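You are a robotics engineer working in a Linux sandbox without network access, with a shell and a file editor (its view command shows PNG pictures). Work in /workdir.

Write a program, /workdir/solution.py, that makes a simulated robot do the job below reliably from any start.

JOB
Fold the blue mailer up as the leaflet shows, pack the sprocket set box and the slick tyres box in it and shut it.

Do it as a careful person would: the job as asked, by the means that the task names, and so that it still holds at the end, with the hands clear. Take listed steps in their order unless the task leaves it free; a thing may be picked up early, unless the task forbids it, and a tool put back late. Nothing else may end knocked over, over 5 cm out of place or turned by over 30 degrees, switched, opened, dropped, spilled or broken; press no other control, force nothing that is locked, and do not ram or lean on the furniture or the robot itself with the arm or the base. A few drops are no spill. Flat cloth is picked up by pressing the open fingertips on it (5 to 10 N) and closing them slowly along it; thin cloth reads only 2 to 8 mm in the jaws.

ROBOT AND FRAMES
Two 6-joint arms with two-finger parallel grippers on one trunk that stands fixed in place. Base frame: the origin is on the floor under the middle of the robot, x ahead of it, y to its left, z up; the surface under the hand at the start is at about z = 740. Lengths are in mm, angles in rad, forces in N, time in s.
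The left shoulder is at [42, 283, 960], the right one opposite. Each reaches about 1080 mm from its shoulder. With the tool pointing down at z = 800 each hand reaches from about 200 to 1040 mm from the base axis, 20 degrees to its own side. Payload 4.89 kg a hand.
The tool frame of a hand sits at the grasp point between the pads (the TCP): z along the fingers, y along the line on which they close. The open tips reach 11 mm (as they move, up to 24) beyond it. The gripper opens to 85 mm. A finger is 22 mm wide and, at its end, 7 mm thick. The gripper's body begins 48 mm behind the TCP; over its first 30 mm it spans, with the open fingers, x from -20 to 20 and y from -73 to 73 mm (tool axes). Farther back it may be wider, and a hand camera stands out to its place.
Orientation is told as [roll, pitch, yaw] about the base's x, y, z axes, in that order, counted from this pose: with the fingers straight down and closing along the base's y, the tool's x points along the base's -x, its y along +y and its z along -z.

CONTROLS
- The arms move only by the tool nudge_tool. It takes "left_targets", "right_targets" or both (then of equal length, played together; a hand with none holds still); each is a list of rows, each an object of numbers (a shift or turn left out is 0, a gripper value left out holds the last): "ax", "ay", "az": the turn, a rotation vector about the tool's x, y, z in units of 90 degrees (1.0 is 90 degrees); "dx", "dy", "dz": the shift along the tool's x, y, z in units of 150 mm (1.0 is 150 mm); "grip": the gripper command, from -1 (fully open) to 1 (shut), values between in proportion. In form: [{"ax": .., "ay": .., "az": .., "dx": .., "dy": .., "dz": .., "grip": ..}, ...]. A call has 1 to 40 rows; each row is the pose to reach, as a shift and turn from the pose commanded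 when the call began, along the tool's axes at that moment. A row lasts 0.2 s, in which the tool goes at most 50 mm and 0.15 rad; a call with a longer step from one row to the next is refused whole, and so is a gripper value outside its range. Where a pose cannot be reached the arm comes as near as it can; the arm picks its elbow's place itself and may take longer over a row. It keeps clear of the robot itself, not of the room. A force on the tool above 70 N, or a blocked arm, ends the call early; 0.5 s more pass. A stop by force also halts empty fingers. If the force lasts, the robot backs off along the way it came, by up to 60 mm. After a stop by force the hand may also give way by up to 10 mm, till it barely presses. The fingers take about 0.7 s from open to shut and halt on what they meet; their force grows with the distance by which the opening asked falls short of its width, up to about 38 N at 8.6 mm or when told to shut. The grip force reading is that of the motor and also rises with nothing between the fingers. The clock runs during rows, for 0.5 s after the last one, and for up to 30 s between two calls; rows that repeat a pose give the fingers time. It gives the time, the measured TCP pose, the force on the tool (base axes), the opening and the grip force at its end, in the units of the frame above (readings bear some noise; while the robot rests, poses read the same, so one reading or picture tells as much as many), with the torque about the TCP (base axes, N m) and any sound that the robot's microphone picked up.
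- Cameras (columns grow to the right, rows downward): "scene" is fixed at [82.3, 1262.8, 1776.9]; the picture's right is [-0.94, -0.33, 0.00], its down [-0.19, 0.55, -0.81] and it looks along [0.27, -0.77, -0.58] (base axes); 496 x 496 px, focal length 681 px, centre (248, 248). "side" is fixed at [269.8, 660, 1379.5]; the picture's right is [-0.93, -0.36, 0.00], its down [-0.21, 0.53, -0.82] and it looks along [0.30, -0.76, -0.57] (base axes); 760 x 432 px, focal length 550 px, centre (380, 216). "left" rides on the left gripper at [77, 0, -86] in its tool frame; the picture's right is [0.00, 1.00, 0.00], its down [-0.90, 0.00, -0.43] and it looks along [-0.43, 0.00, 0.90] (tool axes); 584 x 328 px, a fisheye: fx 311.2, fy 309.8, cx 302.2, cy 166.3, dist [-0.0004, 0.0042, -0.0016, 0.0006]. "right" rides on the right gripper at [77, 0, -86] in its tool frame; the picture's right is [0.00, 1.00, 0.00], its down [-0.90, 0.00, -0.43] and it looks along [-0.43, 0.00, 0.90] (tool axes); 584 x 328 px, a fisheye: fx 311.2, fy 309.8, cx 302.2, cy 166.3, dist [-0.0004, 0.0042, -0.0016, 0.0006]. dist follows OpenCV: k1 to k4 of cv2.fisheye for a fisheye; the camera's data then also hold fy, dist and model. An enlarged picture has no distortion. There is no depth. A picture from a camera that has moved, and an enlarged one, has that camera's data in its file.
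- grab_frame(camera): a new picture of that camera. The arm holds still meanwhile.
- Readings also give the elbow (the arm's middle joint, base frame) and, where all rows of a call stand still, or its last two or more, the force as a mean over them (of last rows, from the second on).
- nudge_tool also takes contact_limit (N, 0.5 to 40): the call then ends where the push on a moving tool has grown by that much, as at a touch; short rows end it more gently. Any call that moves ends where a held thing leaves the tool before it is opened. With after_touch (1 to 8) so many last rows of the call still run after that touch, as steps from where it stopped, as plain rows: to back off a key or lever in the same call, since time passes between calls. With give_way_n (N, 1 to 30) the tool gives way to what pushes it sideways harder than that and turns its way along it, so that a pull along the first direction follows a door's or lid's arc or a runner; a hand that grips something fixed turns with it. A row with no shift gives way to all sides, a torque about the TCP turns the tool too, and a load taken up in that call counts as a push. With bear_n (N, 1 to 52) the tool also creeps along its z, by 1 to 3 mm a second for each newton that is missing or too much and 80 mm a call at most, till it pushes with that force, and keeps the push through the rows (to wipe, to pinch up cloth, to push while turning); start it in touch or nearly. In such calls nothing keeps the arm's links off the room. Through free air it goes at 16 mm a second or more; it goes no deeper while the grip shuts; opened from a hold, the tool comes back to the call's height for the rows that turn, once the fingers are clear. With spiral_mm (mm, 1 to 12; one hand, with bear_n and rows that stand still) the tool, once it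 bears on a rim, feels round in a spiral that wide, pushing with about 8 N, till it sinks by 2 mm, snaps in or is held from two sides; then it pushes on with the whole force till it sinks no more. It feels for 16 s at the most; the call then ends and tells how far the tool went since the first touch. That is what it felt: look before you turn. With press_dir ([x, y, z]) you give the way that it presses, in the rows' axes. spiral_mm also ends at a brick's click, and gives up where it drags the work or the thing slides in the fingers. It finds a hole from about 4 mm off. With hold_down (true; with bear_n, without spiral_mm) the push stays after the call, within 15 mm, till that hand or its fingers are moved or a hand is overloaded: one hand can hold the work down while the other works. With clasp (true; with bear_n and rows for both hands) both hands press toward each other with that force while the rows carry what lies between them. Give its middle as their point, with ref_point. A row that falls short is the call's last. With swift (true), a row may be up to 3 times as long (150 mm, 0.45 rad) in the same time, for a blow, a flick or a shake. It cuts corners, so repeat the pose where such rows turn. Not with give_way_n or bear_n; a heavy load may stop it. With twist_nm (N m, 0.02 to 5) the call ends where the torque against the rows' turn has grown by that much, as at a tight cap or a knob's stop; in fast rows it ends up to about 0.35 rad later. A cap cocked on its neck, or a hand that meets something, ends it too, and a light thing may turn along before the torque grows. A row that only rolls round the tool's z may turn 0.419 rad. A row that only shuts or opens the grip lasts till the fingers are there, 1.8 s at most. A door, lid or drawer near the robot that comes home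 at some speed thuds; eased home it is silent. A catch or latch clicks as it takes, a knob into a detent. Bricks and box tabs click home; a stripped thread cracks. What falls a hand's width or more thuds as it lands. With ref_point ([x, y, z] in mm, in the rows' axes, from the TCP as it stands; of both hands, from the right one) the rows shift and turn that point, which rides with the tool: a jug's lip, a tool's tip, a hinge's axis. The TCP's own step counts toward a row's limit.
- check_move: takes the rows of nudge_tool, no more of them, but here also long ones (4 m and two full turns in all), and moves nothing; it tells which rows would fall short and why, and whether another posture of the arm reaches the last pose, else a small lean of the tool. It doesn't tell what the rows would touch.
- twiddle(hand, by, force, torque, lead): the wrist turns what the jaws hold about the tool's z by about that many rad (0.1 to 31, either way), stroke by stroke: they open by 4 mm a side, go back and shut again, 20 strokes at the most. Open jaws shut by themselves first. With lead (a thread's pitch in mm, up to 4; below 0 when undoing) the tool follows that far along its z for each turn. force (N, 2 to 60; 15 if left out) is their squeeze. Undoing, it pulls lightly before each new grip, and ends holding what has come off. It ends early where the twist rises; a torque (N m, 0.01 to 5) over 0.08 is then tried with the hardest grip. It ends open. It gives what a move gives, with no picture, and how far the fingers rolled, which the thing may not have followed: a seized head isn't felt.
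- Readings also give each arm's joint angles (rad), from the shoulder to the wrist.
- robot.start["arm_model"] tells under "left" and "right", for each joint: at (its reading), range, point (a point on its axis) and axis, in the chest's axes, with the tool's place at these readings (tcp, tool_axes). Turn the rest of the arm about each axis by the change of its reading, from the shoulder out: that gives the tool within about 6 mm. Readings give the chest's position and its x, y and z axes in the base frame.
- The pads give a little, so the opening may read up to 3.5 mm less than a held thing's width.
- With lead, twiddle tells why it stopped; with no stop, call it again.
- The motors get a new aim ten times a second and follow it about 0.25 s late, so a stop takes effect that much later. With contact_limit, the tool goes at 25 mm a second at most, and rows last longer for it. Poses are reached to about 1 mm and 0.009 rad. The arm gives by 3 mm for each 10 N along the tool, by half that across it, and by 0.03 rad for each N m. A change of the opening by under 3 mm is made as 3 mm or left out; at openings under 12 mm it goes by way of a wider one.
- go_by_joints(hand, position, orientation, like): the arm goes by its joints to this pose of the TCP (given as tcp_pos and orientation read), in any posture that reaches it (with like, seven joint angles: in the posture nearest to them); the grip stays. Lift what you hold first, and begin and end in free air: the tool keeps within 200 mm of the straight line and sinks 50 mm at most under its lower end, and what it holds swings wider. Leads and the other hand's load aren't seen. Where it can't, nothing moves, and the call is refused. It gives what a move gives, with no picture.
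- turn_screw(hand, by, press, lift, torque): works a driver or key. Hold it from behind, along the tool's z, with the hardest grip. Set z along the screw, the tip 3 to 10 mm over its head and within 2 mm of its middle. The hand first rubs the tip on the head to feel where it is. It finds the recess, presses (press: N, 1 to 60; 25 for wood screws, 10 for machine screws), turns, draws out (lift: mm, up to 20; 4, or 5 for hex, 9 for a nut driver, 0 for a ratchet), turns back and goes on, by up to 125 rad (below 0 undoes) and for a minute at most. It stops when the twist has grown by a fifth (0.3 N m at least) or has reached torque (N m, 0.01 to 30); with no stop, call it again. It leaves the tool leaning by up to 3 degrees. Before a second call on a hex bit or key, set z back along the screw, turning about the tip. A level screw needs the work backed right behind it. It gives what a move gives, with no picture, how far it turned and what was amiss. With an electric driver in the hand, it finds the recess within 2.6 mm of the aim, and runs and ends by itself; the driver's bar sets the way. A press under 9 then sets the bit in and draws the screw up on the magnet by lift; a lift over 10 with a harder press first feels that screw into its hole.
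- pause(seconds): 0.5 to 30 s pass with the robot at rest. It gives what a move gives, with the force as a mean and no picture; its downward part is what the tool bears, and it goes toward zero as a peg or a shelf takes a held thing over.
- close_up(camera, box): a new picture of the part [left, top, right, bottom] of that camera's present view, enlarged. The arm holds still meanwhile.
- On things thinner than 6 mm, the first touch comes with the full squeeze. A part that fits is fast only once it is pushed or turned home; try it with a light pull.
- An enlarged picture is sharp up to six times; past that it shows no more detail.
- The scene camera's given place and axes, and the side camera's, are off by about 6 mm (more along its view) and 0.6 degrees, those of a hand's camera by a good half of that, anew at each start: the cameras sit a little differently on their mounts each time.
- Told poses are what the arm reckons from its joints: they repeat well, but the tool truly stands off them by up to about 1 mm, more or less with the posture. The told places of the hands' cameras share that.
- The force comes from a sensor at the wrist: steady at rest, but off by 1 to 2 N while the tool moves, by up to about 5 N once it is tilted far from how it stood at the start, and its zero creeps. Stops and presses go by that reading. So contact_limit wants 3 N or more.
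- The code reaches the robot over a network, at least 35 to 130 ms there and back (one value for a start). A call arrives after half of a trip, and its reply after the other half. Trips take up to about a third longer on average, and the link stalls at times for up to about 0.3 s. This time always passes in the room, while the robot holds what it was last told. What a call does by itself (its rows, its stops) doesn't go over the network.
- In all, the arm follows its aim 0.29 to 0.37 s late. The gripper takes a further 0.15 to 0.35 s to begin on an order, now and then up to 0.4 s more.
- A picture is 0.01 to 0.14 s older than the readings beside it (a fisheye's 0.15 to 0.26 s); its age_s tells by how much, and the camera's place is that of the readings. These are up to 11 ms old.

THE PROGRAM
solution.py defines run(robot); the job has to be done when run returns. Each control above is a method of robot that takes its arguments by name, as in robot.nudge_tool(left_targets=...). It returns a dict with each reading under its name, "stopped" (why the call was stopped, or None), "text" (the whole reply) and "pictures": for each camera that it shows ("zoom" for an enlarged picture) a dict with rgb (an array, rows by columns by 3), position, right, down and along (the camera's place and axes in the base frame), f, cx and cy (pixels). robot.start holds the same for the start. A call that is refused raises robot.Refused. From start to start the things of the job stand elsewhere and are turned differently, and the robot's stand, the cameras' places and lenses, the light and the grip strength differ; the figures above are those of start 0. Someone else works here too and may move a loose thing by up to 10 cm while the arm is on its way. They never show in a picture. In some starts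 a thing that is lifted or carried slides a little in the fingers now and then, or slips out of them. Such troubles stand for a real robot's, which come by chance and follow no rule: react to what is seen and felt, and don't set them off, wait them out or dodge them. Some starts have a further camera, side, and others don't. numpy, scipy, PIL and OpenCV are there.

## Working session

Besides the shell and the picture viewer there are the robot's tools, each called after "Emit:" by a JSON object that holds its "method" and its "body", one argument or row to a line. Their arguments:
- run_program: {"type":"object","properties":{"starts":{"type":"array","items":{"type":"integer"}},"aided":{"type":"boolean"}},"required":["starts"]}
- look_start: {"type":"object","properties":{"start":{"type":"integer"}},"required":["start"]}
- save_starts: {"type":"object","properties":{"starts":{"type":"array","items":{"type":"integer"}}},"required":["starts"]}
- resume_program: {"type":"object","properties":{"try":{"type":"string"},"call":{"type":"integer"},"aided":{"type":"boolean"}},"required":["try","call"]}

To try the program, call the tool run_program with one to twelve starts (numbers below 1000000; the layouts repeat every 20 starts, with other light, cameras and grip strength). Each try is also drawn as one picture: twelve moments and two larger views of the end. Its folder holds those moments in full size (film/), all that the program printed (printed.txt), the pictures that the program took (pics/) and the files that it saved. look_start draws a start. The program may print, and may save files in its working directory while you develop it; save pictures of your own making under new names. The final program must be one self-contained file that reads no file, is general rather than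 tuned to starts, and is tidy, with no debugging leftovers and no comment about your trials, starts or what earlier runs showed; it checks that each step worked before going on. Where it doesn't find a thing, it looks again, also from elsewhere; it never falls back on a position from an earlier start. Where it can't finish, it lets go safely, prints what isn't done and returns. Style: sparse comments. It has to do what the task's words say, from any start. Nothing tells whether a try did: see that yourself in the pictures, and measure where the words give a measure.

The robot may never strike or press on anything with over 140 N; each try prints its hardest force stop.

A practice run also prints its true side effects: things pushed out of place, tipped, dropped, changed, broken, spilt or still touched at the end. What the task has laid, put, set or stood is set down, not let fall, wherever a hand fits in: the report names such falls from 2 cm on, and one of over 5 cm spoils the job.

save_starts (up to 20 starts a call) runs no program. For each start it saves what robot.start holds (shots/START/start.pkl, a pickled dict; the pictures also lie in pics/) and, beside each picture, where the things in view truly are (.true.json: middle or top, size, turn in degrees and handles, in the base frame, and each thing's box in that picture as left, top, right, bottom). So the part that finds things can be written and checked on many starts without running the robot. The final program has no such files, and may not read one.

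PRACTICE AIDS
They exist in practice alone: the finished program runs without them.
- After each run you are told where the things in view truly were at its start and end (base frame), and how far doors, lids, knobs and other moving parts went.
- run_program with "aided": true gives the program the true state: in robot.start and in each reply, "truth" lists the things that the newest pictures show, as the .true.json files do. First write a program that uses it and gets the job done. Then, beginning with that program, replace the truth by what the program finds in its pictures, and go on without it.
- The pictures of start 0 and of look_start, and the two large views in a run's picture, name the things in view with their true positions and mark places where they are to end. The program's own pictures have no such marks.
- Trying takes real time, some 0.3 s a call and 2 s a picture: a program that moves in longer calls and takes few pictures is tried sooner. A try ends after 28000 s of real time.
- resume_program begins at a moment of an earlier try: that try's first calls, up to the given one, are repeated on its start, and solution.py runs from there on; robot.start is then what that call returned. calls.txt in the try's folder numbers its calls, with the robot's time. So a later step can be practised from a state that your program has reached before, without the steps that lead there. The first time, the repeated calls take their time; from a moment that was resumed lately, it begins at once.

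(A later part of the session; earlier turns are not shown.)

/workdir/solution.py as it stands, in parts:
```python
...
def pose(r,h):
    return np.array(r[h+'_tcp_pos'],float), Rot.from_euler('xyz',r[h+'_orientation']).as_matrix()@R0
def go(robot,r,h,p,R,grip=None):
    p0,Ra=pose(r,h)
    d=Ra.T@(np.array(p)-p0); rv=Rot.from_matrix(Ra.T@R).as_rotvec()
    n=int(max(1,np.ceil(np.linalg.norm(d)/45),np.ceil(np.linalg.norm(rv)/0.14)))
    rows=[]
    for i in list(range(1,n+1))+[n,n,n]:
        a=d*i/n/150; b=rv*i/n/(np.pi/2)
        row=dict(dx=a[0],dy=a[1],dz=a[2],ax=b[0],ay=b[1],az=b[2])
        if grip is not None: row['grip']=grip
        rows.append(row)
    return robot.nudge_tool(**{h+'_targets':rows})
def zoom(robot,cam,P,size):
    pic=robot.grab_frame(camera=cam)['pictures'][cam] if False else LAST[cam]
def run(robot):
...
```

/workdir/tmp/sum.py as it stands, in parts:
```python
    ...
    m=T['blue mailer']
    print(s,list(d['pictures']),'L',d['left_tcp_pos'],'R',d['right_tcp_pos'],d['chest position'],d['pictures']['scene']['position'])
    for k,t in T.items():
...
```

View /workdir/tmp/leaf.png

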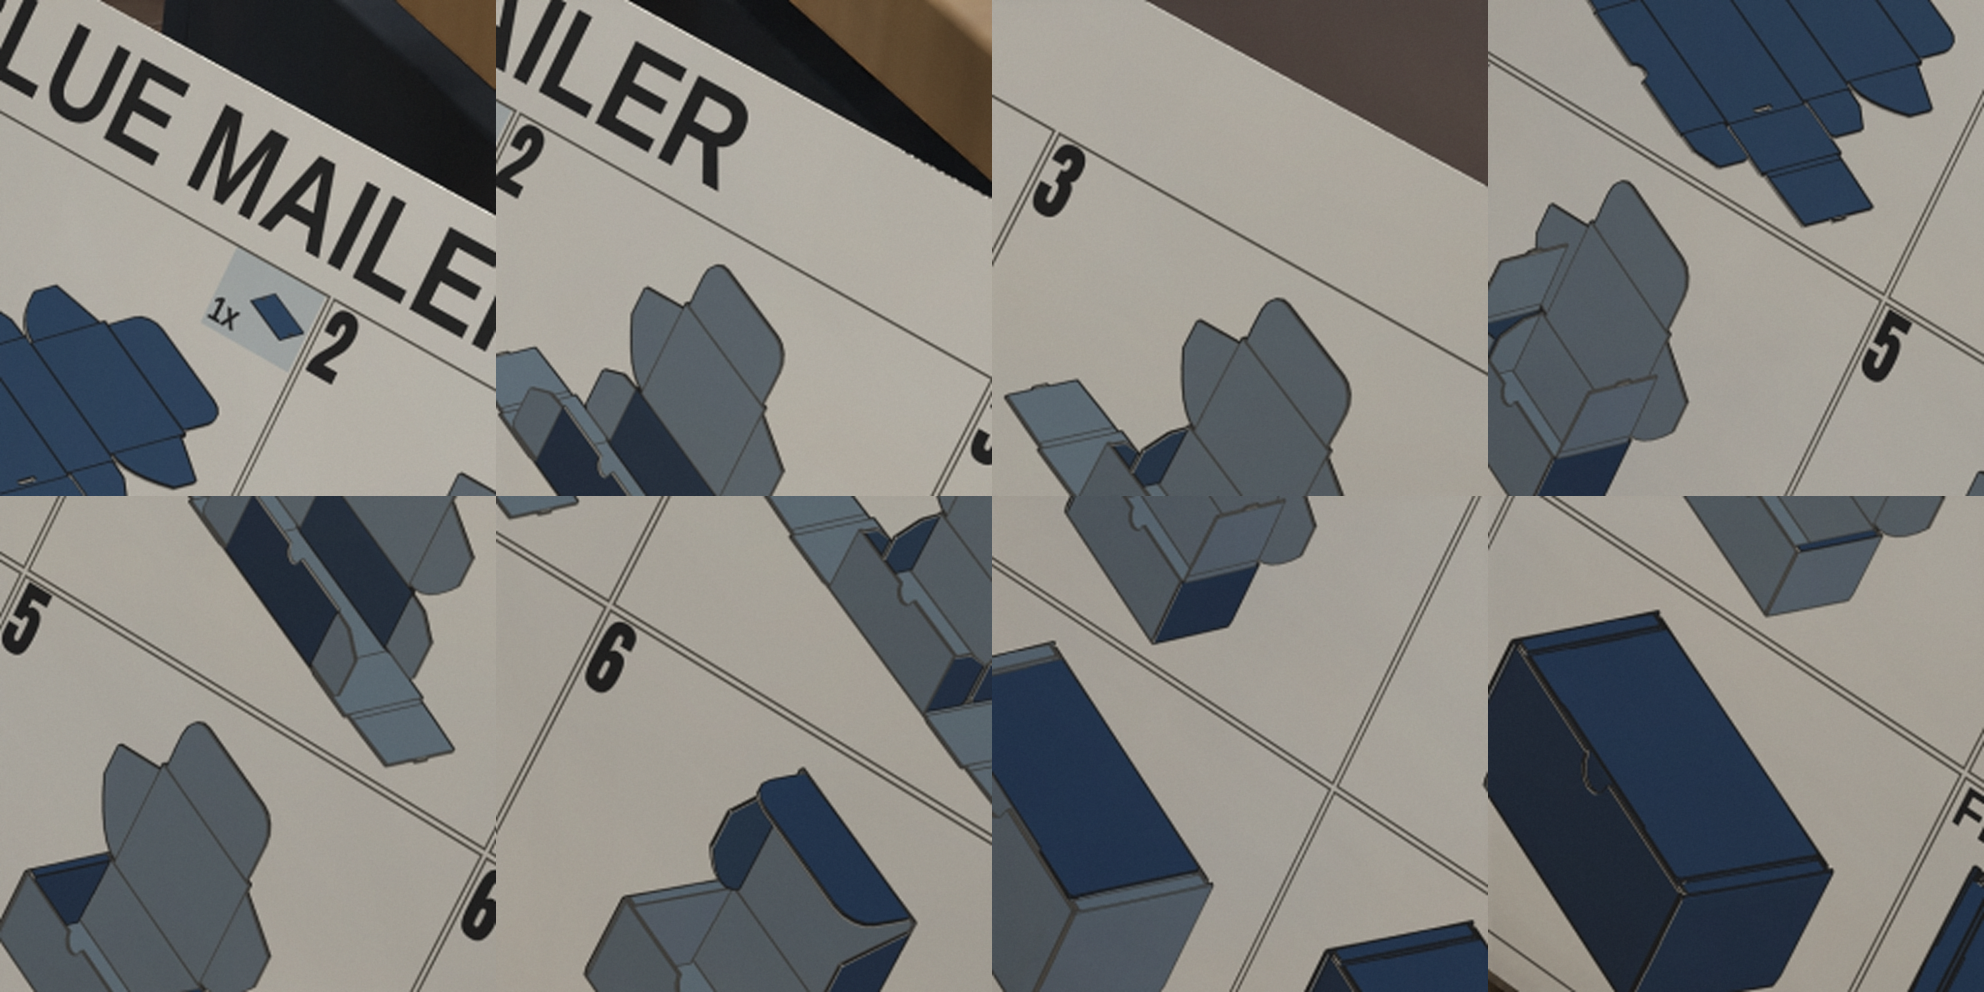

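```bash
cd /workdir; cat > tmp/rect.py <<'E'
import cv2,json,numpy as np,pickle
T={t['name']:t for t in pickle.load(open('runs/004_start3/truth.pkl','rb'))}
c=np.array([460.,57.,741]); 
import glob
# better from many starts
for k,t in T.items(): print(t)
a=np.radians(-9.8); V=np.array([np.cos(a),np.sin(a),0]); U=np.array([V[1],-V[0],0])
S=3.0
us=np.arange(-240,240,1/S); vs=np.arange(300,-140,-1/S)
G=c+us[None,:,None]*U+vs[:,None,None]*V; G[...,2]=742.5
out=np.zeros(G.shape,np.float32); w=np.zeros(G.shape[:2],np.float32)
for n in (13,14,15):
    d=json.load(open(f'runs/004_start3/pics/0{n}_zoom.json')); im=cv2.imread(f'runs/004_start3/pics/0{n}_zoom.png'); print(d,im.shape)
    q=G-np.array(d['position']); z=q@np.array(d['along'])
    x=(q@np.array(d['right'])/z*d['f']+d['cx']).astype(np.float32); y=(q@np.array(d['down'])/z*d.get('fy',d['f'])+d['cy']).astype(np.float32)
    m=(x>0)&(y>0)&(x<im.shape[1]-1)&(y<im.shape[0]-1)&(w==0)
    r=cv2.remap(im,x-.5,y-.5,cv2.INTER_CUBIC); out[m]=r[m]; w[m]=1
out=np.clip(out*1.5,0,255).astype(np.uint8)
for u in range(-240,240,20):
    X=int((u+240)*S); cv2.line(out,(X,0),(X,12),(0,0,255)); cv2.putText(out,str(u),(X-10,25),0,.4,(0,0,255))
for v in range(-140,300,20):
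    Y=int((300-v)*S); cv2.line(out,(0,Y),(12,Y),(0,0,255)); cv2.putText(out,str(v),(14,Y+4),0,.4,(0,0,255))
cv2.imwrite('tmp/ortho.png',out)
E
python3 tmp/rect.py
cat > tmp/piv.py <<'E'
import json,numpy as np,glob,collections
A=collections.defaultdict(list)
for s in range(20):
    T={}
    for f in glob.glob(f'shots/{s}/pics/*.true.json'):
        for t in json.load(open(f))['things']: T[t['name']]=t
    m=T['blue mailer']; c=np.array(m['centre']); a=np.radians(m['yaw']+90)
    V=np.array([np.cos(a),np.sin(a),0]); U=np.array([V[1],-V[0],0])
    for k,t in T.items():
        if 'pivot' in t:
            A[k].append([(np.array(t[q])-c)@w for q in ('centre','pivot') for w in (U,V)]+[np.array(t['axis'])@U,np.array(t['axis'])@V]+([(np.array(t['handles'][0])-c)@w for w in (U,V)] if 'handles' in t else [0,0]))
for k in sorted(A): print(f'{k:32s}',len(A[k]),np.mean(A[k],0).round(1),np.std(A[k],0).max().round(1))
E
python3 tmp/piv.py
```

```text
{'name': 'blue mailer', 'centre': [460.0, 57.0, 741.0], 'size': [166.0, 103.0, 3.0], 'yaw': -100.0, 'tilt': 0, 'foot_top_z': [740.0, 743.0]}
{'name': 'sprocket set box', 'centre': [528.0, 359.0, 749.0], 'size': [78.0, 50.0, 18.0], 'yaw': 138.0, 'tilt': 0, 'foot_top_z': [740.0, 758.0]}
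{'name': 'blue mailer inside', 'top': [464.0, 56.0, 743.0], 'size': [122.0, 76.0], 'yaw': -100.0}
{'name': 'slick tyres box', 'centre': [587.0, -302.0, 749.0], 'size': [84.0, 46.0, 18.0], 'yaw': -169.0, 'tilt': 0, 'foot_top_z': [740.0, 758.0]}
{'name': 'blue mailer back wall', 'centre': [542.0, 43.0, 741.0], 'moves': 'turns', 'axis': [-0.17, -0.99, 0.0], 'pivot': [511.0, 48.0, 741.0], 'now': -0.0, 'shut_open': [90.0, 0.0]}
{'name': 'blue mailer lid', 'centre': [622.0, 29.0, 741.0], 'moves': 'turns', 'axis': [-0.17, -0.99, 0.0], 'pivot': [573.0, 38.0, 741.0], 'now': -0.0, 'shut_open': [90.0, 0.0]}
{'name': 'blue mailer left back ear', 'centre': [558.0, 144.0, 741.0], 'handles': [[557.0, 161.0, 741.0]], 'moves': 'turns', 'axis': [0.99, -0.17, 0.0], 'pivot': [556.0, 122.0, 741.0], 'now': 0.0, 'shut_open': [90.0, 0.0]}
{'name': 'blue mailer right back ear', 'centre': [523.0, -58.0, 741.0], 'handles': [[517.0, -74.0, 741.0]], 'moves': 'turns', 'axis': [-0.99, 0.17, 0.0], 'pivot': [529.0, -36.0, 741.0], 'now': 0.0, 'shut_open': [90.0, 0.0]}
{'name': 'blue mailer left lid wing', 'centre': [638.0, 123.0, 741.0], 'handles': [[651.0, 144.0, 741.0]], 'moves': 'turns', 'axis': [0.99, -0.17, 0.0], 'pivot': [633.0, 101.0, 741.0], 'now': 0.0, 'shut_open': [90.0, 0.0]}
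{'name': 'blue mailer right lid wing', 'centre': [606.0, -64.0, 741.0], 'handles': [[612.0, -89.0, 741.0]], 'moves': 'turns', 'axis': [-0.99, 0.17, 0.0], 'pivot': [608.0, -41.0, 741.0], 'now': 0.0, 'shut_open': [90.0, 0.0]}
{'name': 'blue mailer left outer wall', 'centre': [479.0, 170.0, 741.0], 'moves': 'turns', 'axis': [0.99, -0.17, 0.0], 'pivot': [474.0, 139.0, 741.0], 'now': -0.0, 'shut_open': [90.0, 0.0]}
{'name': 'blue mailer right inner wall', 'centre': [429.0, -124.0, 741.0], 'handles': [[425.0, -148.0, 741.0]], 'moves': 'turns', 'axis': [-0.99, 0.17, 0.0], 'pivot': [434.0, -94.0, 741.0], 'now': -0.0, 'shut_open': [90.0, 0.0]}
{'name': 'blue mailer right outer wall', 'centre': [441.0, -57.0, 741.0], 'moves': 'turns', 'axis': [-0.99, 0.17, 0.0], 'pivot': [446.0, -25.0, 741.0], 'now': -0.0, 'shut_open': [90.0, 0.0]}
{'name': 'blue mailer tuck flap', 'centre': [699.0, 16.0, 741.0], 'handles': [[719.0, 13.0, 741.0]], 'moves': 'turns', 'axis': [-0.17, -0.99, 0.0], 'pivot': [671.0, 21.0, 741.0], 'now': -0.0, 'shut_open': [90.0, 0.0]}
{'name': 'blue mailer front wall', 'centre': [379.0, 71.0, 741.0], 'moves': 'turns', 'axis': [0.17, 0.99, 0.0], 'pivot': [409.0, 65.0, 741.0], 'now': 0.0, 'shut_open': [90.0, 0.0]}
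{'name': 'blue mailer left wall top', 'centre': [485.0, 205.0, 741.0], 'moves': 'turns', 'axis': [0.99, -0.17, 0.0], 'pivot': [484.0, 201.0, 741.0], 'now': -0.0, 'shut_open': [90.0, 0.0]}
{'position': [507.7, 48.5, 1209.8], 'right': [-0.005, 1.0, 0.0018], 'down': [1.0, 0.005, 0.0043], 'along': [0.0043, 0.0018, -1.0], 'f': 998.6, 'cx': 523.2, 'cy': 466.5, 'age_s': 0.166} (584, 584, 3)
{'position': [507.7, 48.6, 1209.8], 'right': [-0.005, 1.0, 0.0018], 'down': [1.0, 0.005, 0.0044], 'along': [0.0044, 0.0018, -1.0], 'f': 990.2, 'cx': 40.9, 'cy': 466.1, 'age_s': 0.166} (584, 584, 3)
{'position': [507.7, 48.5, 1209.8], 'right': [-0.005, 1.0, 0.0018], 'down': [1.0, 0.005, 0.0044], 'along': [0.0044, 0.0019, -1.0], 'f': 799.0, 'cx': 330.4, 'cy': 73.0, 'age_s': 0.189} (584, 584, 3)
blue mailer back wall            13 [-0.1 83.3 -0.  51.4  1.  -0.   0.   0. ] 0.5
blue mailer front wall           9 [ -0.1 -82.6  -0.2 -51.5  -1.    0.    0.    0. ] 0.5
blue mailer left back ear        17 [-102.5   81.4  -80.    83.7   -0.     1.  -119.4   77.8] 0.7
blue mailer left front ear       12 [-102.7  -81.4  -80.2  -83.8    0.     1.  -119.4  -77.8] 0.7
blue mailer left inner wall      15 [-1.838e+02  1.000e-01 -1.532e+02  1.000e-01  0.000e+00  1.000e+00
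 -2.073e+02  2.000e-01] 1.0
blue mailer left lid wing        14 [ -94.9  164.6  -71.9  163.     0.     1.  -117.9  174.3] 1.0
blue mailer left outer wall      15 [-1.151e+02  1.000e-01 -8.320e+01  2.000e-01  0.000e+00  1.000e+00
  0.000e+00  0.000e+00] 0.7
blue mailer left wall top        15 [-1.500e+02  1.000e-01 -1.463e+02  0.000e+00  0.000e+00  1.000e+00
  0.000e+00  0.000e+00] 0.9
blue mailer lid                  13 [ 1.000e-01  1.644e+02 -2.000e-01  1.144e+02  1.000e+00  0.000e+00
  0.000e+00  0.000e+00] 1.0
blue mailer right back ear       17 [102.6  81.4  79.8  83.7  -0.   -1.  119.4  77.8] 0.7
blue mailer right front ear      14 [102.4 -81.7  79.8 -83.9  -0.   -1.  119.1 -77.8] 0.6
blue mailer right inner wall     17 [ 1.837e+02  0.000e+00  1.530e+02 -1.000e-01 -0.000e+00 -1.000e+00
  2.071e+02  0.000e+00] 0.9
blue mailer right lid wing       15 [ 95.3 164.3  72.1 162.7  -0.   -1.  118.2 173.9] 1.0
blue mailer right outer wall     16 [115.1   0.   83.2  -0.   -0.   -1.    0.    0. ] 0.6
blue mailer right wall top       16 [ 1.498e+02 -1.000e-01  1.463e+02 -1.000e-01 -0.000e+00 -1.000e+00
  0.000e+00  0.000e+00] 0.8
blue mailer tuck flap            9 [ 2.000e-01  2.421e+02  2.000e-01  2.140e+02  1.000e+00 -0.000e+00
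  4.000e-01  2.624e+02] 1.5
```

View /workdir/tmp/ortho.png

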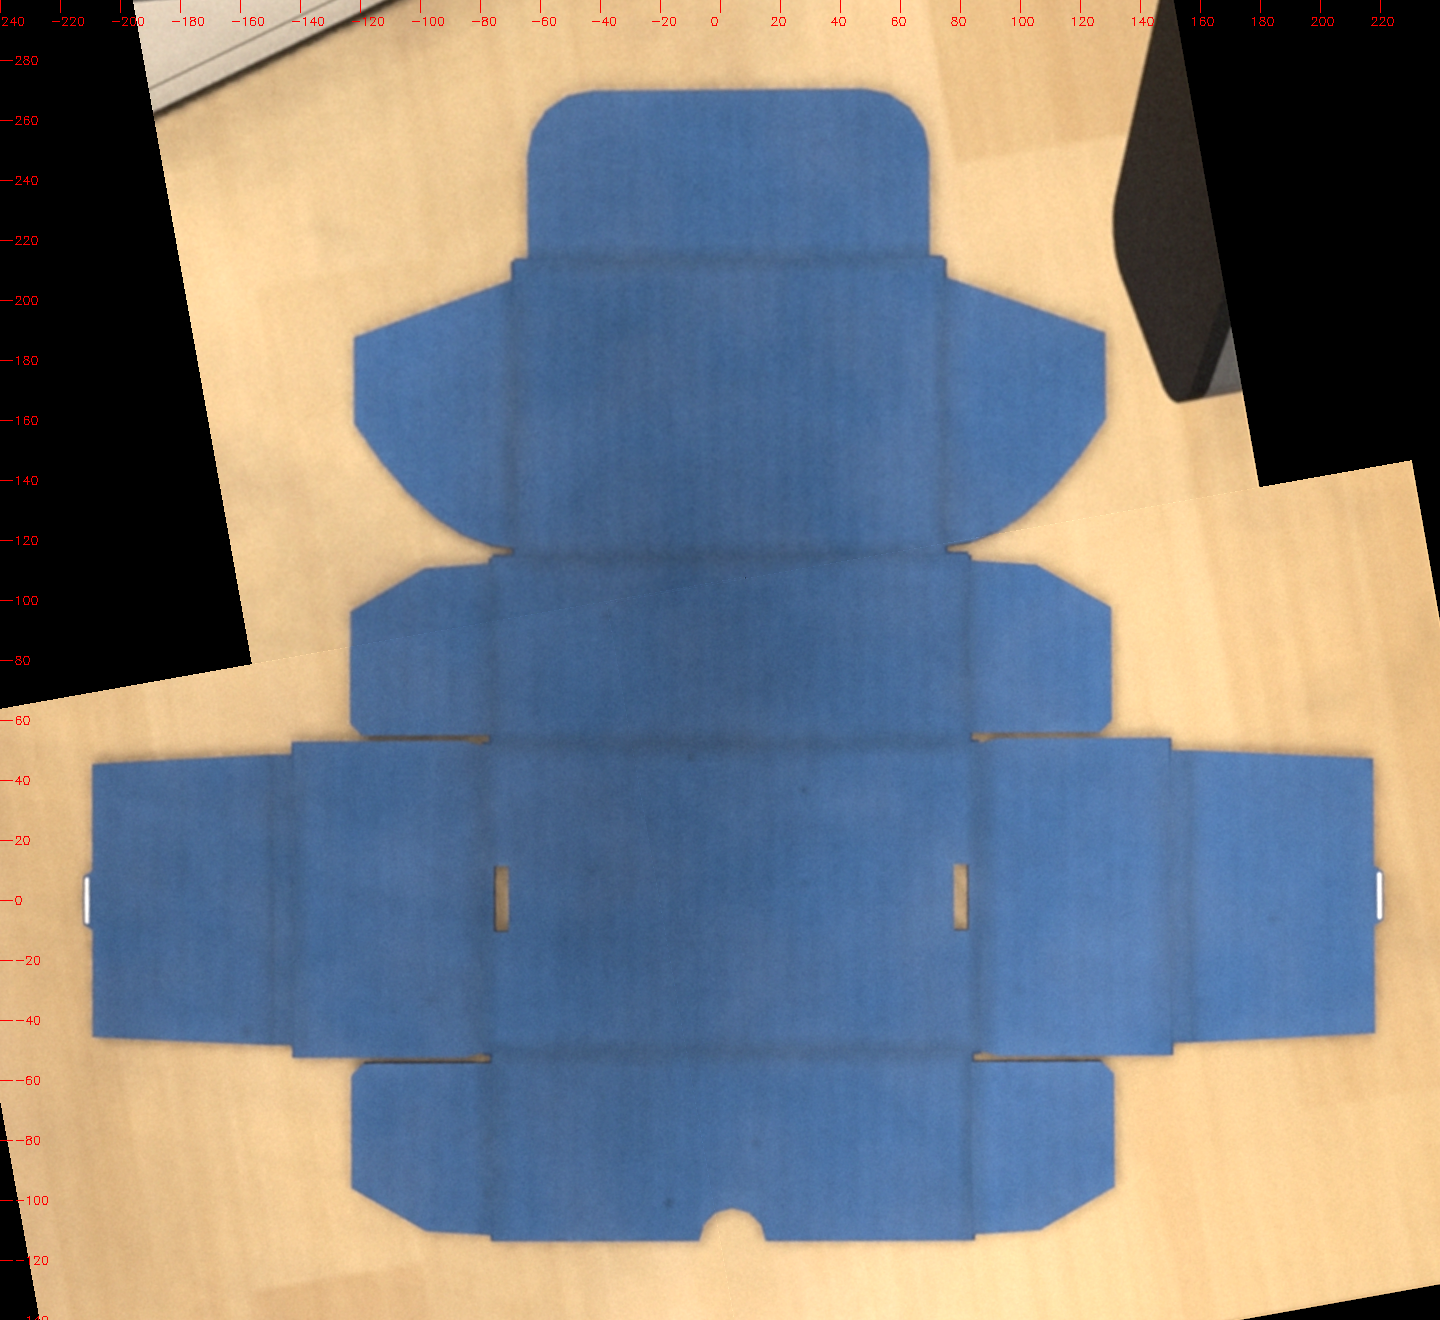

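```bash
cd /workdir; mkdir -p dev; cat > dev/lib0.py <<'E'
import numpy as np, cv2, pickle, time
from scipy.spatial.transform import Rotation as Rot
np.set_printoptions(precision=1,suppress=True,linewidth=200)
R0=np.diag([-1.,1.,-1.])
A=lambda *a: np.array(a,float)
def unit(v): v=np.array(v,float); return v/np.linalg.norm(v)
def rot(axis,deg): return Rot.from_rotvec(unit(axis)*np.radians(deg)).as_matrix()
U,V,W=np.eye(3)
DOWN=np.array([[0,-1,0],[-1,0,0],[0,0,-1.]]).T   # tool x=-v, y=-u, z=-w
def ori(yaw=0,lu=0,lv=0):
    """hand body leans lu deg toward +u, lv deg toward +v; yaw about its axis"""
    z=unit([np.tan(np.radians(lu)),np.tan(np.radians(lv)),1])
    ax=np.cross(W,z); n=np.linalg.norm(ax)
    T=rot(ax,np.degrees(np.arcsin(n))) if n>1e-9 else np.eye(3)
    return T@rot(W,yaw)@DOWN
class Bot:
    def __init__(s,robot):
        s.robot=robot; s.r=robot.start; s.cmd={}; s.grip={}
        for h in('left','right'):
            s.cmd[h]=s.meas(h); s.grip[h]=float(np.clip(1-s.r[h+'_finger_gap']/42.5,-1,1))
        s.truth={}; s.upd(s.r); s.tip=A(0,0,24); s.n=0
        s.pics=dict(s.r.get('pictures',{}))
    def upd(s,r):
        for t in r.get('truth',[]) or []: s.truth[t['name'].replace('blue mailer ','')]=t
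    def meas(s,h):
        return np.array(s.r[h+'_tcp_pos'],float), Rot.from_euler('xyz',s.r[h+'_orientation']).as_matrix()@R0
    def frame(s,c,deg):
        s.O=A(c[0],c[1],740); s.M=rot(W,deg)
    def tframe(s):
        m=s.truth['blue mailer']; T=s.truth
        s.frame(m['centre'],m['yaw'])
    def loc(s,h,cmd=False):
        p,R=s.cmd[h] if cmd else s.meas(h)
        return s.M.T@(p+R@s.tip-s.O), s.M.T@R
    def force(s,h): return s.M.T@np.array(s.r[h+'_ft_force'])
    def move(s,left=None,right=None,step=40,turn=.12,hold=0,**kw):
        """left/right: lists of (tip,R[,grip]) in mailer frame"""
        ways={h:w for h,w in(('left',left),('right',right)) if w}
        cur={h:s.loc(h,True)+(s.grip[h],) for h in ways}
        seq={h:[] for h in ways}
        for k in range(len(next(iter(ways.values())))):
            n=1; nx={}
            for h,w in ways.items():
                p0,Ra,g0=cur[h]; t=w[k]
                p=p0 if t[0] is None else np.array(t[0],float); R=Ra if len(t)<2 or t[1] is None else t[1]; g=t[2] if len(t)>2 else g0
                rv=Rot.from_matrix(Ra.T@R).as_rotvec(); nx[h]=(p,R,g,rv)
                n=max(n,np.ceil(np.linalg.norm(p-p0)/step-1e-6),np.ceil(np.linalg.norm(rv)/turn-1e-6))
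            for h in ways:
                p0,Ra,g0=cur[h]; p,R,g,rv=nx[h]
                for i in range(1,int(n)+1):
                    f=i/n; seq[h].append((p0+(p-p0)*f,Ra@Rot.from_rotvec(rv*f).as_matrix(),g0+(g-g0)*f))
                cur[h]=(p,R,g)
        for h in ways: seq[h]+=[seq[h][-1]]*hold
        N=len(next(iter(seq.values())))
        for a in range(0,N,40):
            args={}; end={}
            for h in ways:
                p0,Ra=s.cmd[h]; rows=[]
                for p,R,g in seq[h][a:a+40]:
                    Rw=s.M@R; pw=s.O+s.M@p-Rw@s.tip
                    d=Ra.T@(pw-p0)/150; b=Rot.from_matrix(Ra.T@Rw).as_rotvec()/(np.pi/2)
                    rows.append(dict(dx=d[0],dy=d[1],dz=d[2],ax=b[0],ay=b[1],az=b[2],grip=float(np.clip(g,-1,1))))
                args[h+'_targets']=rows; end[h]=(pw,Rw,g)
            s.r=s.robot.nudge_tool(**args,**kw); s.upd(s.r); s.n+=1
            for h in ways:
                s.grip[h]=end[h][2]
                s.cmd[h]=end[h][:2] if not s.r['stopped'] else s.meas(h)
            extra=[l for l in s.r['text'].split('\n') if not l.startswith(('time_s','left_','right_','chest','left joints','right joints'))]
            if s.r['stopped'] or extra: print('   !',s.r['stopped'],extra)
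            if s.r['stopped']: return False
        return True
    def pause(s,t): s.r=s.robot.pause(seconds=t); s.upd(s.r)
    def ang(s):
        ks=['front wall','back wall','lid','tuck flap']+[a+' '+b for a in('left','right') for b in('front ear','back ear','outer wall','wall top','inner wall','lid wing')]
        ab=lambda k:''.join(w[0] for w in k.split()).upper()
        return ' '.join(f"{ab(k)}{s.truth[k]['now']:.0f}" for k in ks if k in s.truth and abs(s.truth[k]['now'])>.4)
    def rep(s,tag,hs=('left','right')):
        m=s.truth.get('blue mailer')
        t=f"{tag:10s} t{s.r['time_s']:.1f}"
        for h in hs: t+=f" {h[0].upper()}{s.loc(h)[0]} e{s.loc(h)[0]-s.loc(h,True)[0]} F{s.force(h)}"
        if m: t+=f" M{s.M.T@(np.array(m['centre'])-s.O)} {m['yaw']} {m['tilt']} | "+s.ang()
        print(t)
    def snap(s,cam='scene',c=(0,20,40),size=330):
        d=s.pics[cam]; q=s.O+s.M@A(*c)-d['position']; z=q@d['along']
        x=q@d['right']/z*d['f']+d['cx']; y=q@d['down']/z*d['f']+d['cy']; r=size/2/z*d['f']
        H,Wd=d['rgb'].shape[:2]; r=min(r,H/2); x=np.clip(x,r,Wd-r); y=np.clip(y,r,H-r)
        o=s.robot.close_up(camera=cam,box=[int(x-r),int(y-r),int(x+r),int(y+r)]); s.upd(o); return o
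    def grab(s,cam):
        o=s.robot.grab_frame(camera=cam); s.upd(o); s.pics[cam]=o['pictures'][cam]; return o
E
cat > dev/mk.sh <<'E'
#!/bin/bash
cd /workdir; cat "$@" > solution.py; python3 -m py_compile solution.py && echo built; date
E
chmod +x dev/mk.sh
cat > dev/sheet.py <<'E'
import sys,glob,cv2,numpy as np,os
d=sorted(glob.glob('/workdir/runs/*'))[-1] if len(sys.argv)<2 or sys.argv[1]=='-' else glob.glob('/workdir/runs/'+sys.argv[1]+'*')[0]
f=[x for x in sorted(glob.glob(d+'/pics/*.png')) if not os.path.basename(x).startswith('000_')]
if len(sys.argv)>2: f=eval('f['+sys.argv[2]+']')
S=int(sys.argv[3]) if len(sys.argv)>3 else 480
C=max(1,min(len(f),1920//S))
ims=[]
for x in f:
    im=cv2.imread(x); k=S/max(im.shape[:2]); im=cv2.resize(im,None,fx=k,fy=k,interpolation=cv2.INTER_AREA)
    im=(255*(im/255.)**0.75).astype(np.uint8)
    o=np.zeros((S,S,3),np.uint8); o[:im.shape[0],:im.shape[1]]=im[:S,:S]; cv2.putText(o,os.path.basename(x)[:-4],(4,16),0,.55,(0,255,255),2); ims.append(o)
while len(ims)%C: ims.append(ims[0]*0)
cv2.imwrite('/workdir/tmp/sheet.png',np.vstack([np.hstack(ims[i:i+C]) for i in range(0,len(ims),C)])); print(d,len(f))
E
cat > dev/e1.py <<'E'
def run(robot):
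    b=Bot(robot); b.tframe(); b.grab('scene'); b.grab('side'); b.rep('start')
    RL=ori(0,-30,10); RR=ori(0,0,0)
    b.move(left=[((-55,20,150),RL,1),((-55,20,12),)],right=[((250,0,200),RR,1),((240,0,12),)],hold=2); b.rep('above')
    b.move(left=[((-55,20,-5),)],step=2,contact_limit=6); b.rep('touchL')
    b.move(left=[(None,)],hold=3,bear_n=15,hold_down=True); b.rep('bear')
    b.move(right=[((240,0,-5),)],step=2,contact_limit=4); b.rep('touchR')
    b.pause(1); b.rep('pause')
    b.snap('scene',(200,0,40),200); b.snap('side',(200,0,40),200)
    b.move(right=[((240,0,20),),((45,-130,20),ori(0,0,0)),((45,-130,8),)],hold=2); b.rep('to front')
    b.move(right=[((45,-130,-5),)],step=1,contact_limit=3); b.rep('touchR')
    z0=b.loc('right')[0][2]+0.3*b.force('right')[2]*0
    b.move(right=[((45,-130,z0+.7),)],hold=2); b.rep('up')
    b.move(right=[((45,-118,z0+.7),)],step=1,contact_limit=4); b.rep('edge')
    p=b.loc('right')[0]
    for a in (3,6,10,15,20,30,40,50):
        t=np.radians(a)
        b.move(right=[((45,p[1]+62.5*(1-np.cos(t))+.5,p[2]+62.5*np.sin(t)),)],step=4,hold=2); b.rep(f'a{a}')
    b.snap('scene',(0,-50,40),300); b.snap('side',(0,-50,40),300)
    b.move(right=[((45,-100,60),)],step=4,hold=2); b.rep('rel')
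    b.pause(3); b.rep('pause')
E
dev/mk.sh dev/lib0.py dev/e1.py
```

```text
built
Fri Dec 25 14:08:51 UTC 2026
```

Emit:
{"method": "run_program", "body": {
  "starts": [13],
  "aided": true
}}

```text
start 13: the program ran to its end; ended at 39 s after 25 calls; force stops 0; side effects: spares mailer is still touched; picture: runs/005_start13/film.png
truly, at the start (base frame, mm): blue mailer middle [451.0, -15.0, 741.0], turned -83.0 degrees; sprocket set box middle [577.0, 275.0, 749.0], turned 129.0 degrees; blue mailer inside top [455.0, -14.0, 743.0], turned -83.0 degrees; slick tyres box middle [509.0, -392.0, 749.0], turned 1.0 degrees; blue mailer right inner wall middle [474.0, -197.0, 741.0], turned to -0.0 degrees (shut 90.0, open 0.0); blue mailer right wall top middle [469.0, -163.0, 741.0], turned to -0.0 degrees (shut 90.0, open 0.0); blue mailer right back ear middle [544.0, -106.0, 741.0], turned to 0.0 degrees (shut 90.0, open 0.0); blue mailer left lid wing middle [602.0, 100.0, 741.0], turned to 0.0 degrees (shut 90.0, open 0.0); blue mailer right outer wall middle [465.0, -129.0, 741.0], turned to -0.0 degrees (shut 90.0, open 0.0); blue mailer right lid wing middle [626.0, -88.0, 741.0], turned to 0.0 degrees (shut 90.0, open 0.0); blue mailer left back ear middle [519.0, 97.0, 741.0], turned to 0.0 degrees (shut 90.0, open 0.0); blue mailer right front ear middle [383.0, -127.0, 741.0], turned to -0.0 degrees (shut 90.0, open 0.0); blue mailer tuck flap middle [691.0, 16.0, 741.0], turned to -0.0 degrees (shut 90.0, open 0.0); blue mailer left inner wall middle [428.0, 168.0, 741.0], turned to -0.0 degrees (shut 90.0, open 0.0); blue mailer left wall top middle [432.0, 134.0, 741.0], turned to -0.0 degrees (shut 90.0, open 0.0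); blue mailer lid middle [614.0, 6.0, 741.0], turned to -0.0 degrees (shut 90.0, open 0.0)
truly, at the end (base frame, mm): blue mailer middle [451.0, -17.0, 741.0], turned -83.0 degrees; sprocket set box middle [577.0, 275.0, 749.0], turned 129.0 degrees; blue mailer inside top [455.0, -16.0, 743.0], turned -83.0 degrees; slick tyres box middle [509.0, -392.0, 749.0], turned 1.0 degrees; blue mailer left outer wall middle [436.0, 97.0, 742.0], turned to 0.0 degrees (shut 90.0, open 0.0); blue mailer left back ear middle [519.0, 95.0, 742.0], turned to 0.0 degrees (shut 90.0, open 0.0); blue mailer left wall top middle [432.0, 132.0, 742.0], turned to -0.0 degrees (shut 90.0, open 0.0); blue mailer back wall middle [534.0, -6.0, 741.0], turned to 0.0 degrees (shut 90.0, open 0.0); blue mailer front wall middle [369.0, -28.0, 742.0], turned to 0.2 degrees (shut 90.0, open 0.0); blue mailer right front ear middle [383.0, -129.0, 742.0], turned to -0.0 degrees (shut 90.0, open 0.0); blue mailer left front ear middle [357.0, 74.0, 742.0], turned to 0.0 degrees (shut 90.0, open 0.0); blue mailer left inner wall middle [428.0, 165.0, 742.0], turned to -0.0 degrees (shut 90.0, open 0.0); blue mailer left lid wing middle [602.0, 98.0, 741.0], turned to 0.0 degrees (shut 90.0, open 0.0); blue mailer right outer wall middle [466.0, -131.0, 742.0], turned to 0.0 degrees (shut 90.0, open 0.0); blue mailer lid middle [614.0, 4.0, 742.0], turned to -0.0 degrees (shut 90.0, open 0.0); blue mailer right wall top middle [470.0, -166.0, 742.0], turned to -0.0 degrees (shut 90.0, open 0.0)
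truly, parts that move: blue mailer right inner wall turns from 90 (shut) to 0 (open) degrees: -0 at the start, -0 to -0 on the way, -0 at the end; blue mailer right wall top turns from 90 (shut) to 0 (open) degrees: -0 at the start, -0 to -0 on the way, -0 at the end; blue mailer right back ear turns from 90 (shut) to 0 (open) degrees: 0 at the start, 0 to 0 on the way, 0 at the end; blue mailer left lid wing turns from 90 (shut) to 0 (open) degrees: 0 at the start, 0 to 0 on the way, 0 at the end; blue mailer right outer wall turns from 90 (shut) to 0 (open) degrees: -0 at the start, -0 to -0 on the way, 0 at the end; blue mailer right lid wing turns from 90 (shut) to 0 (open) degrees: 0 at the start, 0 to 0 on the way, 0 at the end; blue mailer left back ear turns from 90 (shut) to 0 (open) degrees: 0 at the start, 0 to 0 on the way, 0 at the end; blue mailer right front ear turns from 90 (shut) to 0 (open) degrees: -0 at the start, -0 to -0 on the way, -0 at the end
d pose now lies on the row's line, as far along as the tool got"]
touchR     t17.3 L[-53.   20.1   4.4] e[ 1.8 -0.1 -1.6] F[-3.9  0.2 14.4] R[  45.  -129.     0.5] e[0. 0. 0.] F[-0.8 -0.2 -0.9] M[ 2.  -0.2  1. ] -83.0 0 | 
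up         t18.7 L[-52.8  20.3   4.5] e[ 2.   0.1 -1.5] F[-4.   0.1 14.3] R[  45.2 -130.3    0.2] e[ 0.2 -0.3 -1. ] F[-0.8 -0.2 -0.5] M[ 2.  -0.2  1. ] -83.0 0 | 
   ! stopped in row 9 (right hand): the force on the tool changed by as much as was asked; the commanded pose now lies on the row's line, as far along as the tool got ["stopped in row 9 (right hand): the force on the tool changed by as much as was asked; the commanded pose now lies on the row's line, as far along as the tool got"]
edge       t21.1 L[-52.7  20.4   4.6] e[ 2.2  0.2 -1.5] F[-3.6  0.2 14.1] R[  45.8 -124.3    0.8] e[0. 0. 0.] F[-0.3 -0.9 -0.7] M[ 2.  -0.2  1. ] -83.0 0 | 
a3         t22.4 L[-52.7  20.4   4.6] e[ 2.2  0.2 -1.5] F[-3.3  0.3 14. ] R[  44.3 -123.9    4.3] e[-0.7 -0.2  0.2] F[ 0.4 -1.2 -1.2] M[ 2.  -0.2  1. ] -83.0 0 | 
a6         t23.8 L[-52.7  20.4   4.6] e[ 2.2  0.2 -1.5] F[-3.2  0.3 14.1] R[  44.1 -123.2    7.5] e[-0.9  0.3  0.2] F[ 0.5 -0.6 -0.5] M[ 2.  -0.2  1. ] -83.0 0 | 
a10        t25.3 L[-52.6  20.4   4.6] e[ 2.3  0.2 -1.5] F[-3.2  0.3 14.1] R[  44.6 -123.    11.8] e[-0.4 -0.1  0.1] F[-1.  -0.4 -0.7] M[ 2.  -0.2  1. ] -83.0 0 | 
a15        t26.9 L[-52.6  20.4   4.6] e[ 2.3  0.2 -1.5] F[-2.9  0.6 14.2] R[  44.2 -121.9   16.8] e[-0.8 -0.2 -0.2] F[-0.7 -0.6 -1.1] M[ 2.  -0.2  1. ] -83.0 0 | 
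a20        t28.4 L[-52.6  20.4   4.6] e[ 2.3  0.2 -1.5] F[-3.1  0.2 14.3] R[  44.1 -119.9   22. ] e[-0.9  0.2 -0.2] F[ 0.2 -0.7 -1.1] M[ 2.  -0.2  1. ] -83.0 0 | 
a30        t30.2 L[-52.6  20.5   4.6] e[ 2.3  0.3 -1.5] F[-2.7  0.6 14.1] R[  44.5 -115.3   32.1] e[-0.5  0.2  0.1] F[ 0.6 -0.6 -0.3] M[ 2.  -0.2  1. ] -83.0 0 | 
a40        t31.9 L[-52.5  20.4   4.6] e[ 2.4  0.3 -1.5] F[-2.9  0.5 14.4] R[  44.8 -109.5   40.8] e[-0.2 -0.3 -0.2] F[-0.2 -1.4 -1. ] M[ 2.  -0.2  1. ] -83.0 0 | 
a50        t33.7 L[-52.5  20.4   4.6] e[ 2.4  0.3 -1.5] F[-2.6  0.2 13.9] R[  44.1 -101.6   48.8] e[-0.9 -0.2  0.1] F[ 0.2 -0.4 -0.4] M[ 2.  -0.2  1. ] -83.0 0 | 
rel        t35.6 L[-52.5  20.4   4.6] e[ 2.4  0.3 -1.5] F[-2.6  0.1 14.3] R[ 44.4 -99.7  60. ] e[-0.6  0.3  0. ] F[ 0.4 -1.4 -1. ] M[ 2.  -0.2  1. ] -83.0 0 | 
pause      t39.2 L[-52.4  20.4   4.6] e[ 2.5  0.3 -1.5] F[-2.5  0.4 13.9] R[ 44.4 -99.7  59.9] e[-0.6  0.3 -0.1] F[ 0.3 -1.4 -0.9] M[ 2.  -0.2  1. ] -83.0 0 |
```

```bash
cd /workdir; cat $(ls -d runs/* | tail -1)/printed.txt; python3 dev/sheet.py - 2: 640
```

```text
start      t0.0 L[-271.3  256.7  297.7] e[0. 0. 0.] F[0. 0. 0.] R[341.5  94.  267.6] e[0. 0. 0.] F[0. 0. 0.] M[0. 0. 1.] -83.0 0 | 
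above      t4.1 L[-55.   20.   11.7] e[ 0.  -0.  -0.3] F[0.4 0.9 1.7] R[239.8  -0.2  12.4] e[-0.2 -0.2  0.4] F[ 0.8 -0.4 -0.3] M[0. 0. 1.] -83.0 0 | 
   ! stopped in row 7 (left hand): the force on the tool changed by as much as was asked; the commanded pose now lies on the row's line, as far along as the tool got ["stopped in row 7 (left hand): the force on the tool changed by as much as was asked; the commanded pose now lies on the row's line, as far along as the tool got"]
touchL     t6.1 L[-54.8  20.2   6. ] e[0. 0. 0.] F[ 0.4 -0.1  3.6] R[239.7  -0.3  12.5] e[-0.3 -0.3  0.5] F[ 0.7 -0.6 -0.3] M[0. 0. 1.] -83.0 0 | 
bear       t7.6 L[-53.6  20.1   4.5] e[ 1.3 -0.1 -1.5] F[-5.7 -0.3 14.3] R[239.6  -0.4  12.6] e[-0.4 -0.4  0.6] F[ 0.8 -0.2 -0.5] M[ 1.  -0.1  1. ] -83.0 0 | 
   ! stopped in row 9 (right hand): the force on the tool changed by as much as was asked; the commanded pose now lies on the row's line, as far along as the tool got ["stopped in row 9 (right hand): the force on the tool changed by as much as was asked; the commanded pose now lies on the row's line, as far along as the tool got"]
touchR     t10.0 L[-53.3  20.2   4.5] e[ 1.5 -0.  -1.5] F[-5.1  0.1 14.4] R[239.3  -1.3   0.3] e[0. 0. 0.] F[-0.4 -1.1 -0.3] M[ 1.  -0.1  1. ] -83.0 0 | 
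pause      t11.6 L[-53.2  20.1   4.5] e[ 1.6 -0.  -1.5] F[-4.8 -0.1 14.3] R[239.5   0.2   0.1] e[ 0.2  1.5 -0.2] F[ 0.1 -0.6 -1. ] M[ 1.  -0.1  1. ] -83.0 0 | 
to front   t14.5 L[-53.1  20.1   4.4] e[ 1.7 -0.1 -1.6] F[-4.   0.1 14.2] R[  45.6 -129.5    7.9] e[ 0.6  0.5 -0.1] F[-0.4 -0.6 -0.1] M[ 1.  -0.1  1. ] -83.0 0 | 
   ! stopped in row 11 (right hand): the force on the tool changed by as much as was asked; the commanded pose now lies on the row's line, as far along as the tool got ["stopped in row 11 (right hand): the force on the tool changed by as much as was asked; the commanded pose now lies on the row's line, as far along as the tool got"]
touchR     t17.3 L[-53.   20.1   4.4] e[ 1.8 -0.1 -1.6] F[-3.9  0.2 14.4] R[  45.  -129.     0.5] e[0. 0. 0.] F[-0.8 -0.2 -0.9] M[ 2.  -0.2  1. ] -83.0 0 | 
up         t18.7 L[-52.8  20.3   4.5] e[ 2.   0.1 -1.5] F[-4.   0.1 14.3] R[  45.2 -130.3    0.2] e[ 0.2 -0.3 -1. ] F[-0.8 -0.2 -0.5] M[ 2.  -0.2  1. ] -83.0 0 | 
   ! stopped in row 9 (right hand): the force on the tool changed by as much as was asked; the commanded pose now lies on the row's line, as far along as the tool got ["stopped in row 9 (right hand): the force on the tool changed by as much as was asked; the commanded pose now lies on the row's line, as far along as the tool got"]
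edge       t21.1 L[-52.7  20.4   4.6] e[ 2.2  0.2 -1.5] F[-3.6  0.2 14.1] R[  45.8 -124.3    0.8] e[0. 0. 0.] F[-0.3 -0.9 -0.7] M[ 2.  -0.2  1. ] -83.0 0 | 
a3         t22.4 L[-52.7  20.4   4.6] e[ 2.2  0.2 -1.5] F[-3.3  0.3 14. ] R[  44.3 -123.9    4.3] e[-0.7 -0.2  0.2] F[ 0.4 -1.2 -1.2] M[ 2.  -0.2  1. ] -83.0 0 | 
a6         t23.8 L[-52.7  20.4   4.6] e[ 2.2  0.2 -1.5] F[-3.2  0.3 14.1] R[  44.1 -123.2    7.5] e[-0.9  0.3  0.2] F[ 0.5 -0.6 -0.5] M[ 2.  -0.2  1. ] -83.0 0 | 
a10        t25.3 L[-52.6  20.4   4.6] e[ 2.3  0.2 -1.5] F[-3.2  0.3 14.1] R[  44.6 -123.    11.8] e[-0.4 -0.1  0.1] F[-1.  -0.4 -0.7] M[ 2.  -0.2  1. ] -83.0 0 | 
a15        t26.9 L[-52.6  20.4   4.6] e[ 2.3  0.2 -1.5] F[-2.9  0.6 14.2] R[  44.2 -121.9   16.8] e[-0.8 -0.2 -0.2] F[-0.7 -0.6 -1.1] M[ 2.  -0.2  1. ] -83.0 0 | 
a20        t28.4 L[-52.6  20.4   4.6] e[ 2.3  0.2 -1.5] F[-3.1  0.2 14.3] R[  44.1 -119.9   22. ] e[-0.9  0.2 -0.2] F[ 0.2 -0.7 -1.1] M[ 2.  -0.2  1. ] -83.0 0 | 
a30        t30.2 L[-52.6  20.5   4.6] e[ 2.3  0.3 -1.5] F[-2.7  0.6 14.1] R[  44.5 -115.3   32.1] e[-0.5  0.2  0.1] F[ 0.6 -0.6 -0.3] M[ 2.  -0.2  1. ] -83.0 0 | 
a40        t31.9 L[-52.5  20.4   4.6] e[ 2.4  0.3 -1.5] F[-2.9  0.5 14.4] R[  44.8 -109.5   40.8] e[-0.2 -0.3 -0.2] F[-0.2 -1.4 -1. ] M[ 2.  -0.2  1. ] -83.0 0 | 
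a50        t33.7 L[-52.5  20.4   4.6] e[ 2.4  0.3 -1.5] F[-2.6  0.2 13.9] R[  44.1 -101.6   48.8] e[-0.9 -0.2  0.1] F[ 0.2 -0.4 -0.4] M[ 2.  -0.2  1. ] -83.0 0 | 
rel        t35.6 L[-52.5  20.4   4.6] e[ 2.4  0.3 -1.5] F[-2.6  0.1 14.3] R[ 44.4 -99.7  60. ] e[-0.6  0.3  0. ] F[ 0.4 -1.4 -1. ] M[ 2.  -0.2  1. ] -83.0 0 | 
pause      t39.2 L[-52.4  20.4   4.6] e[ 2.5  0.3 -1.5] F[-2.5  0.4 13.9] R[ 44.4 -99.7  59.9] e[-0.6  0.3 -0.1] F[ 0.3 -1.4 -0.9] M[ 2.  -0.2  1. ] -83.0 0 | 
/workdir/runs/005_start13 4
```

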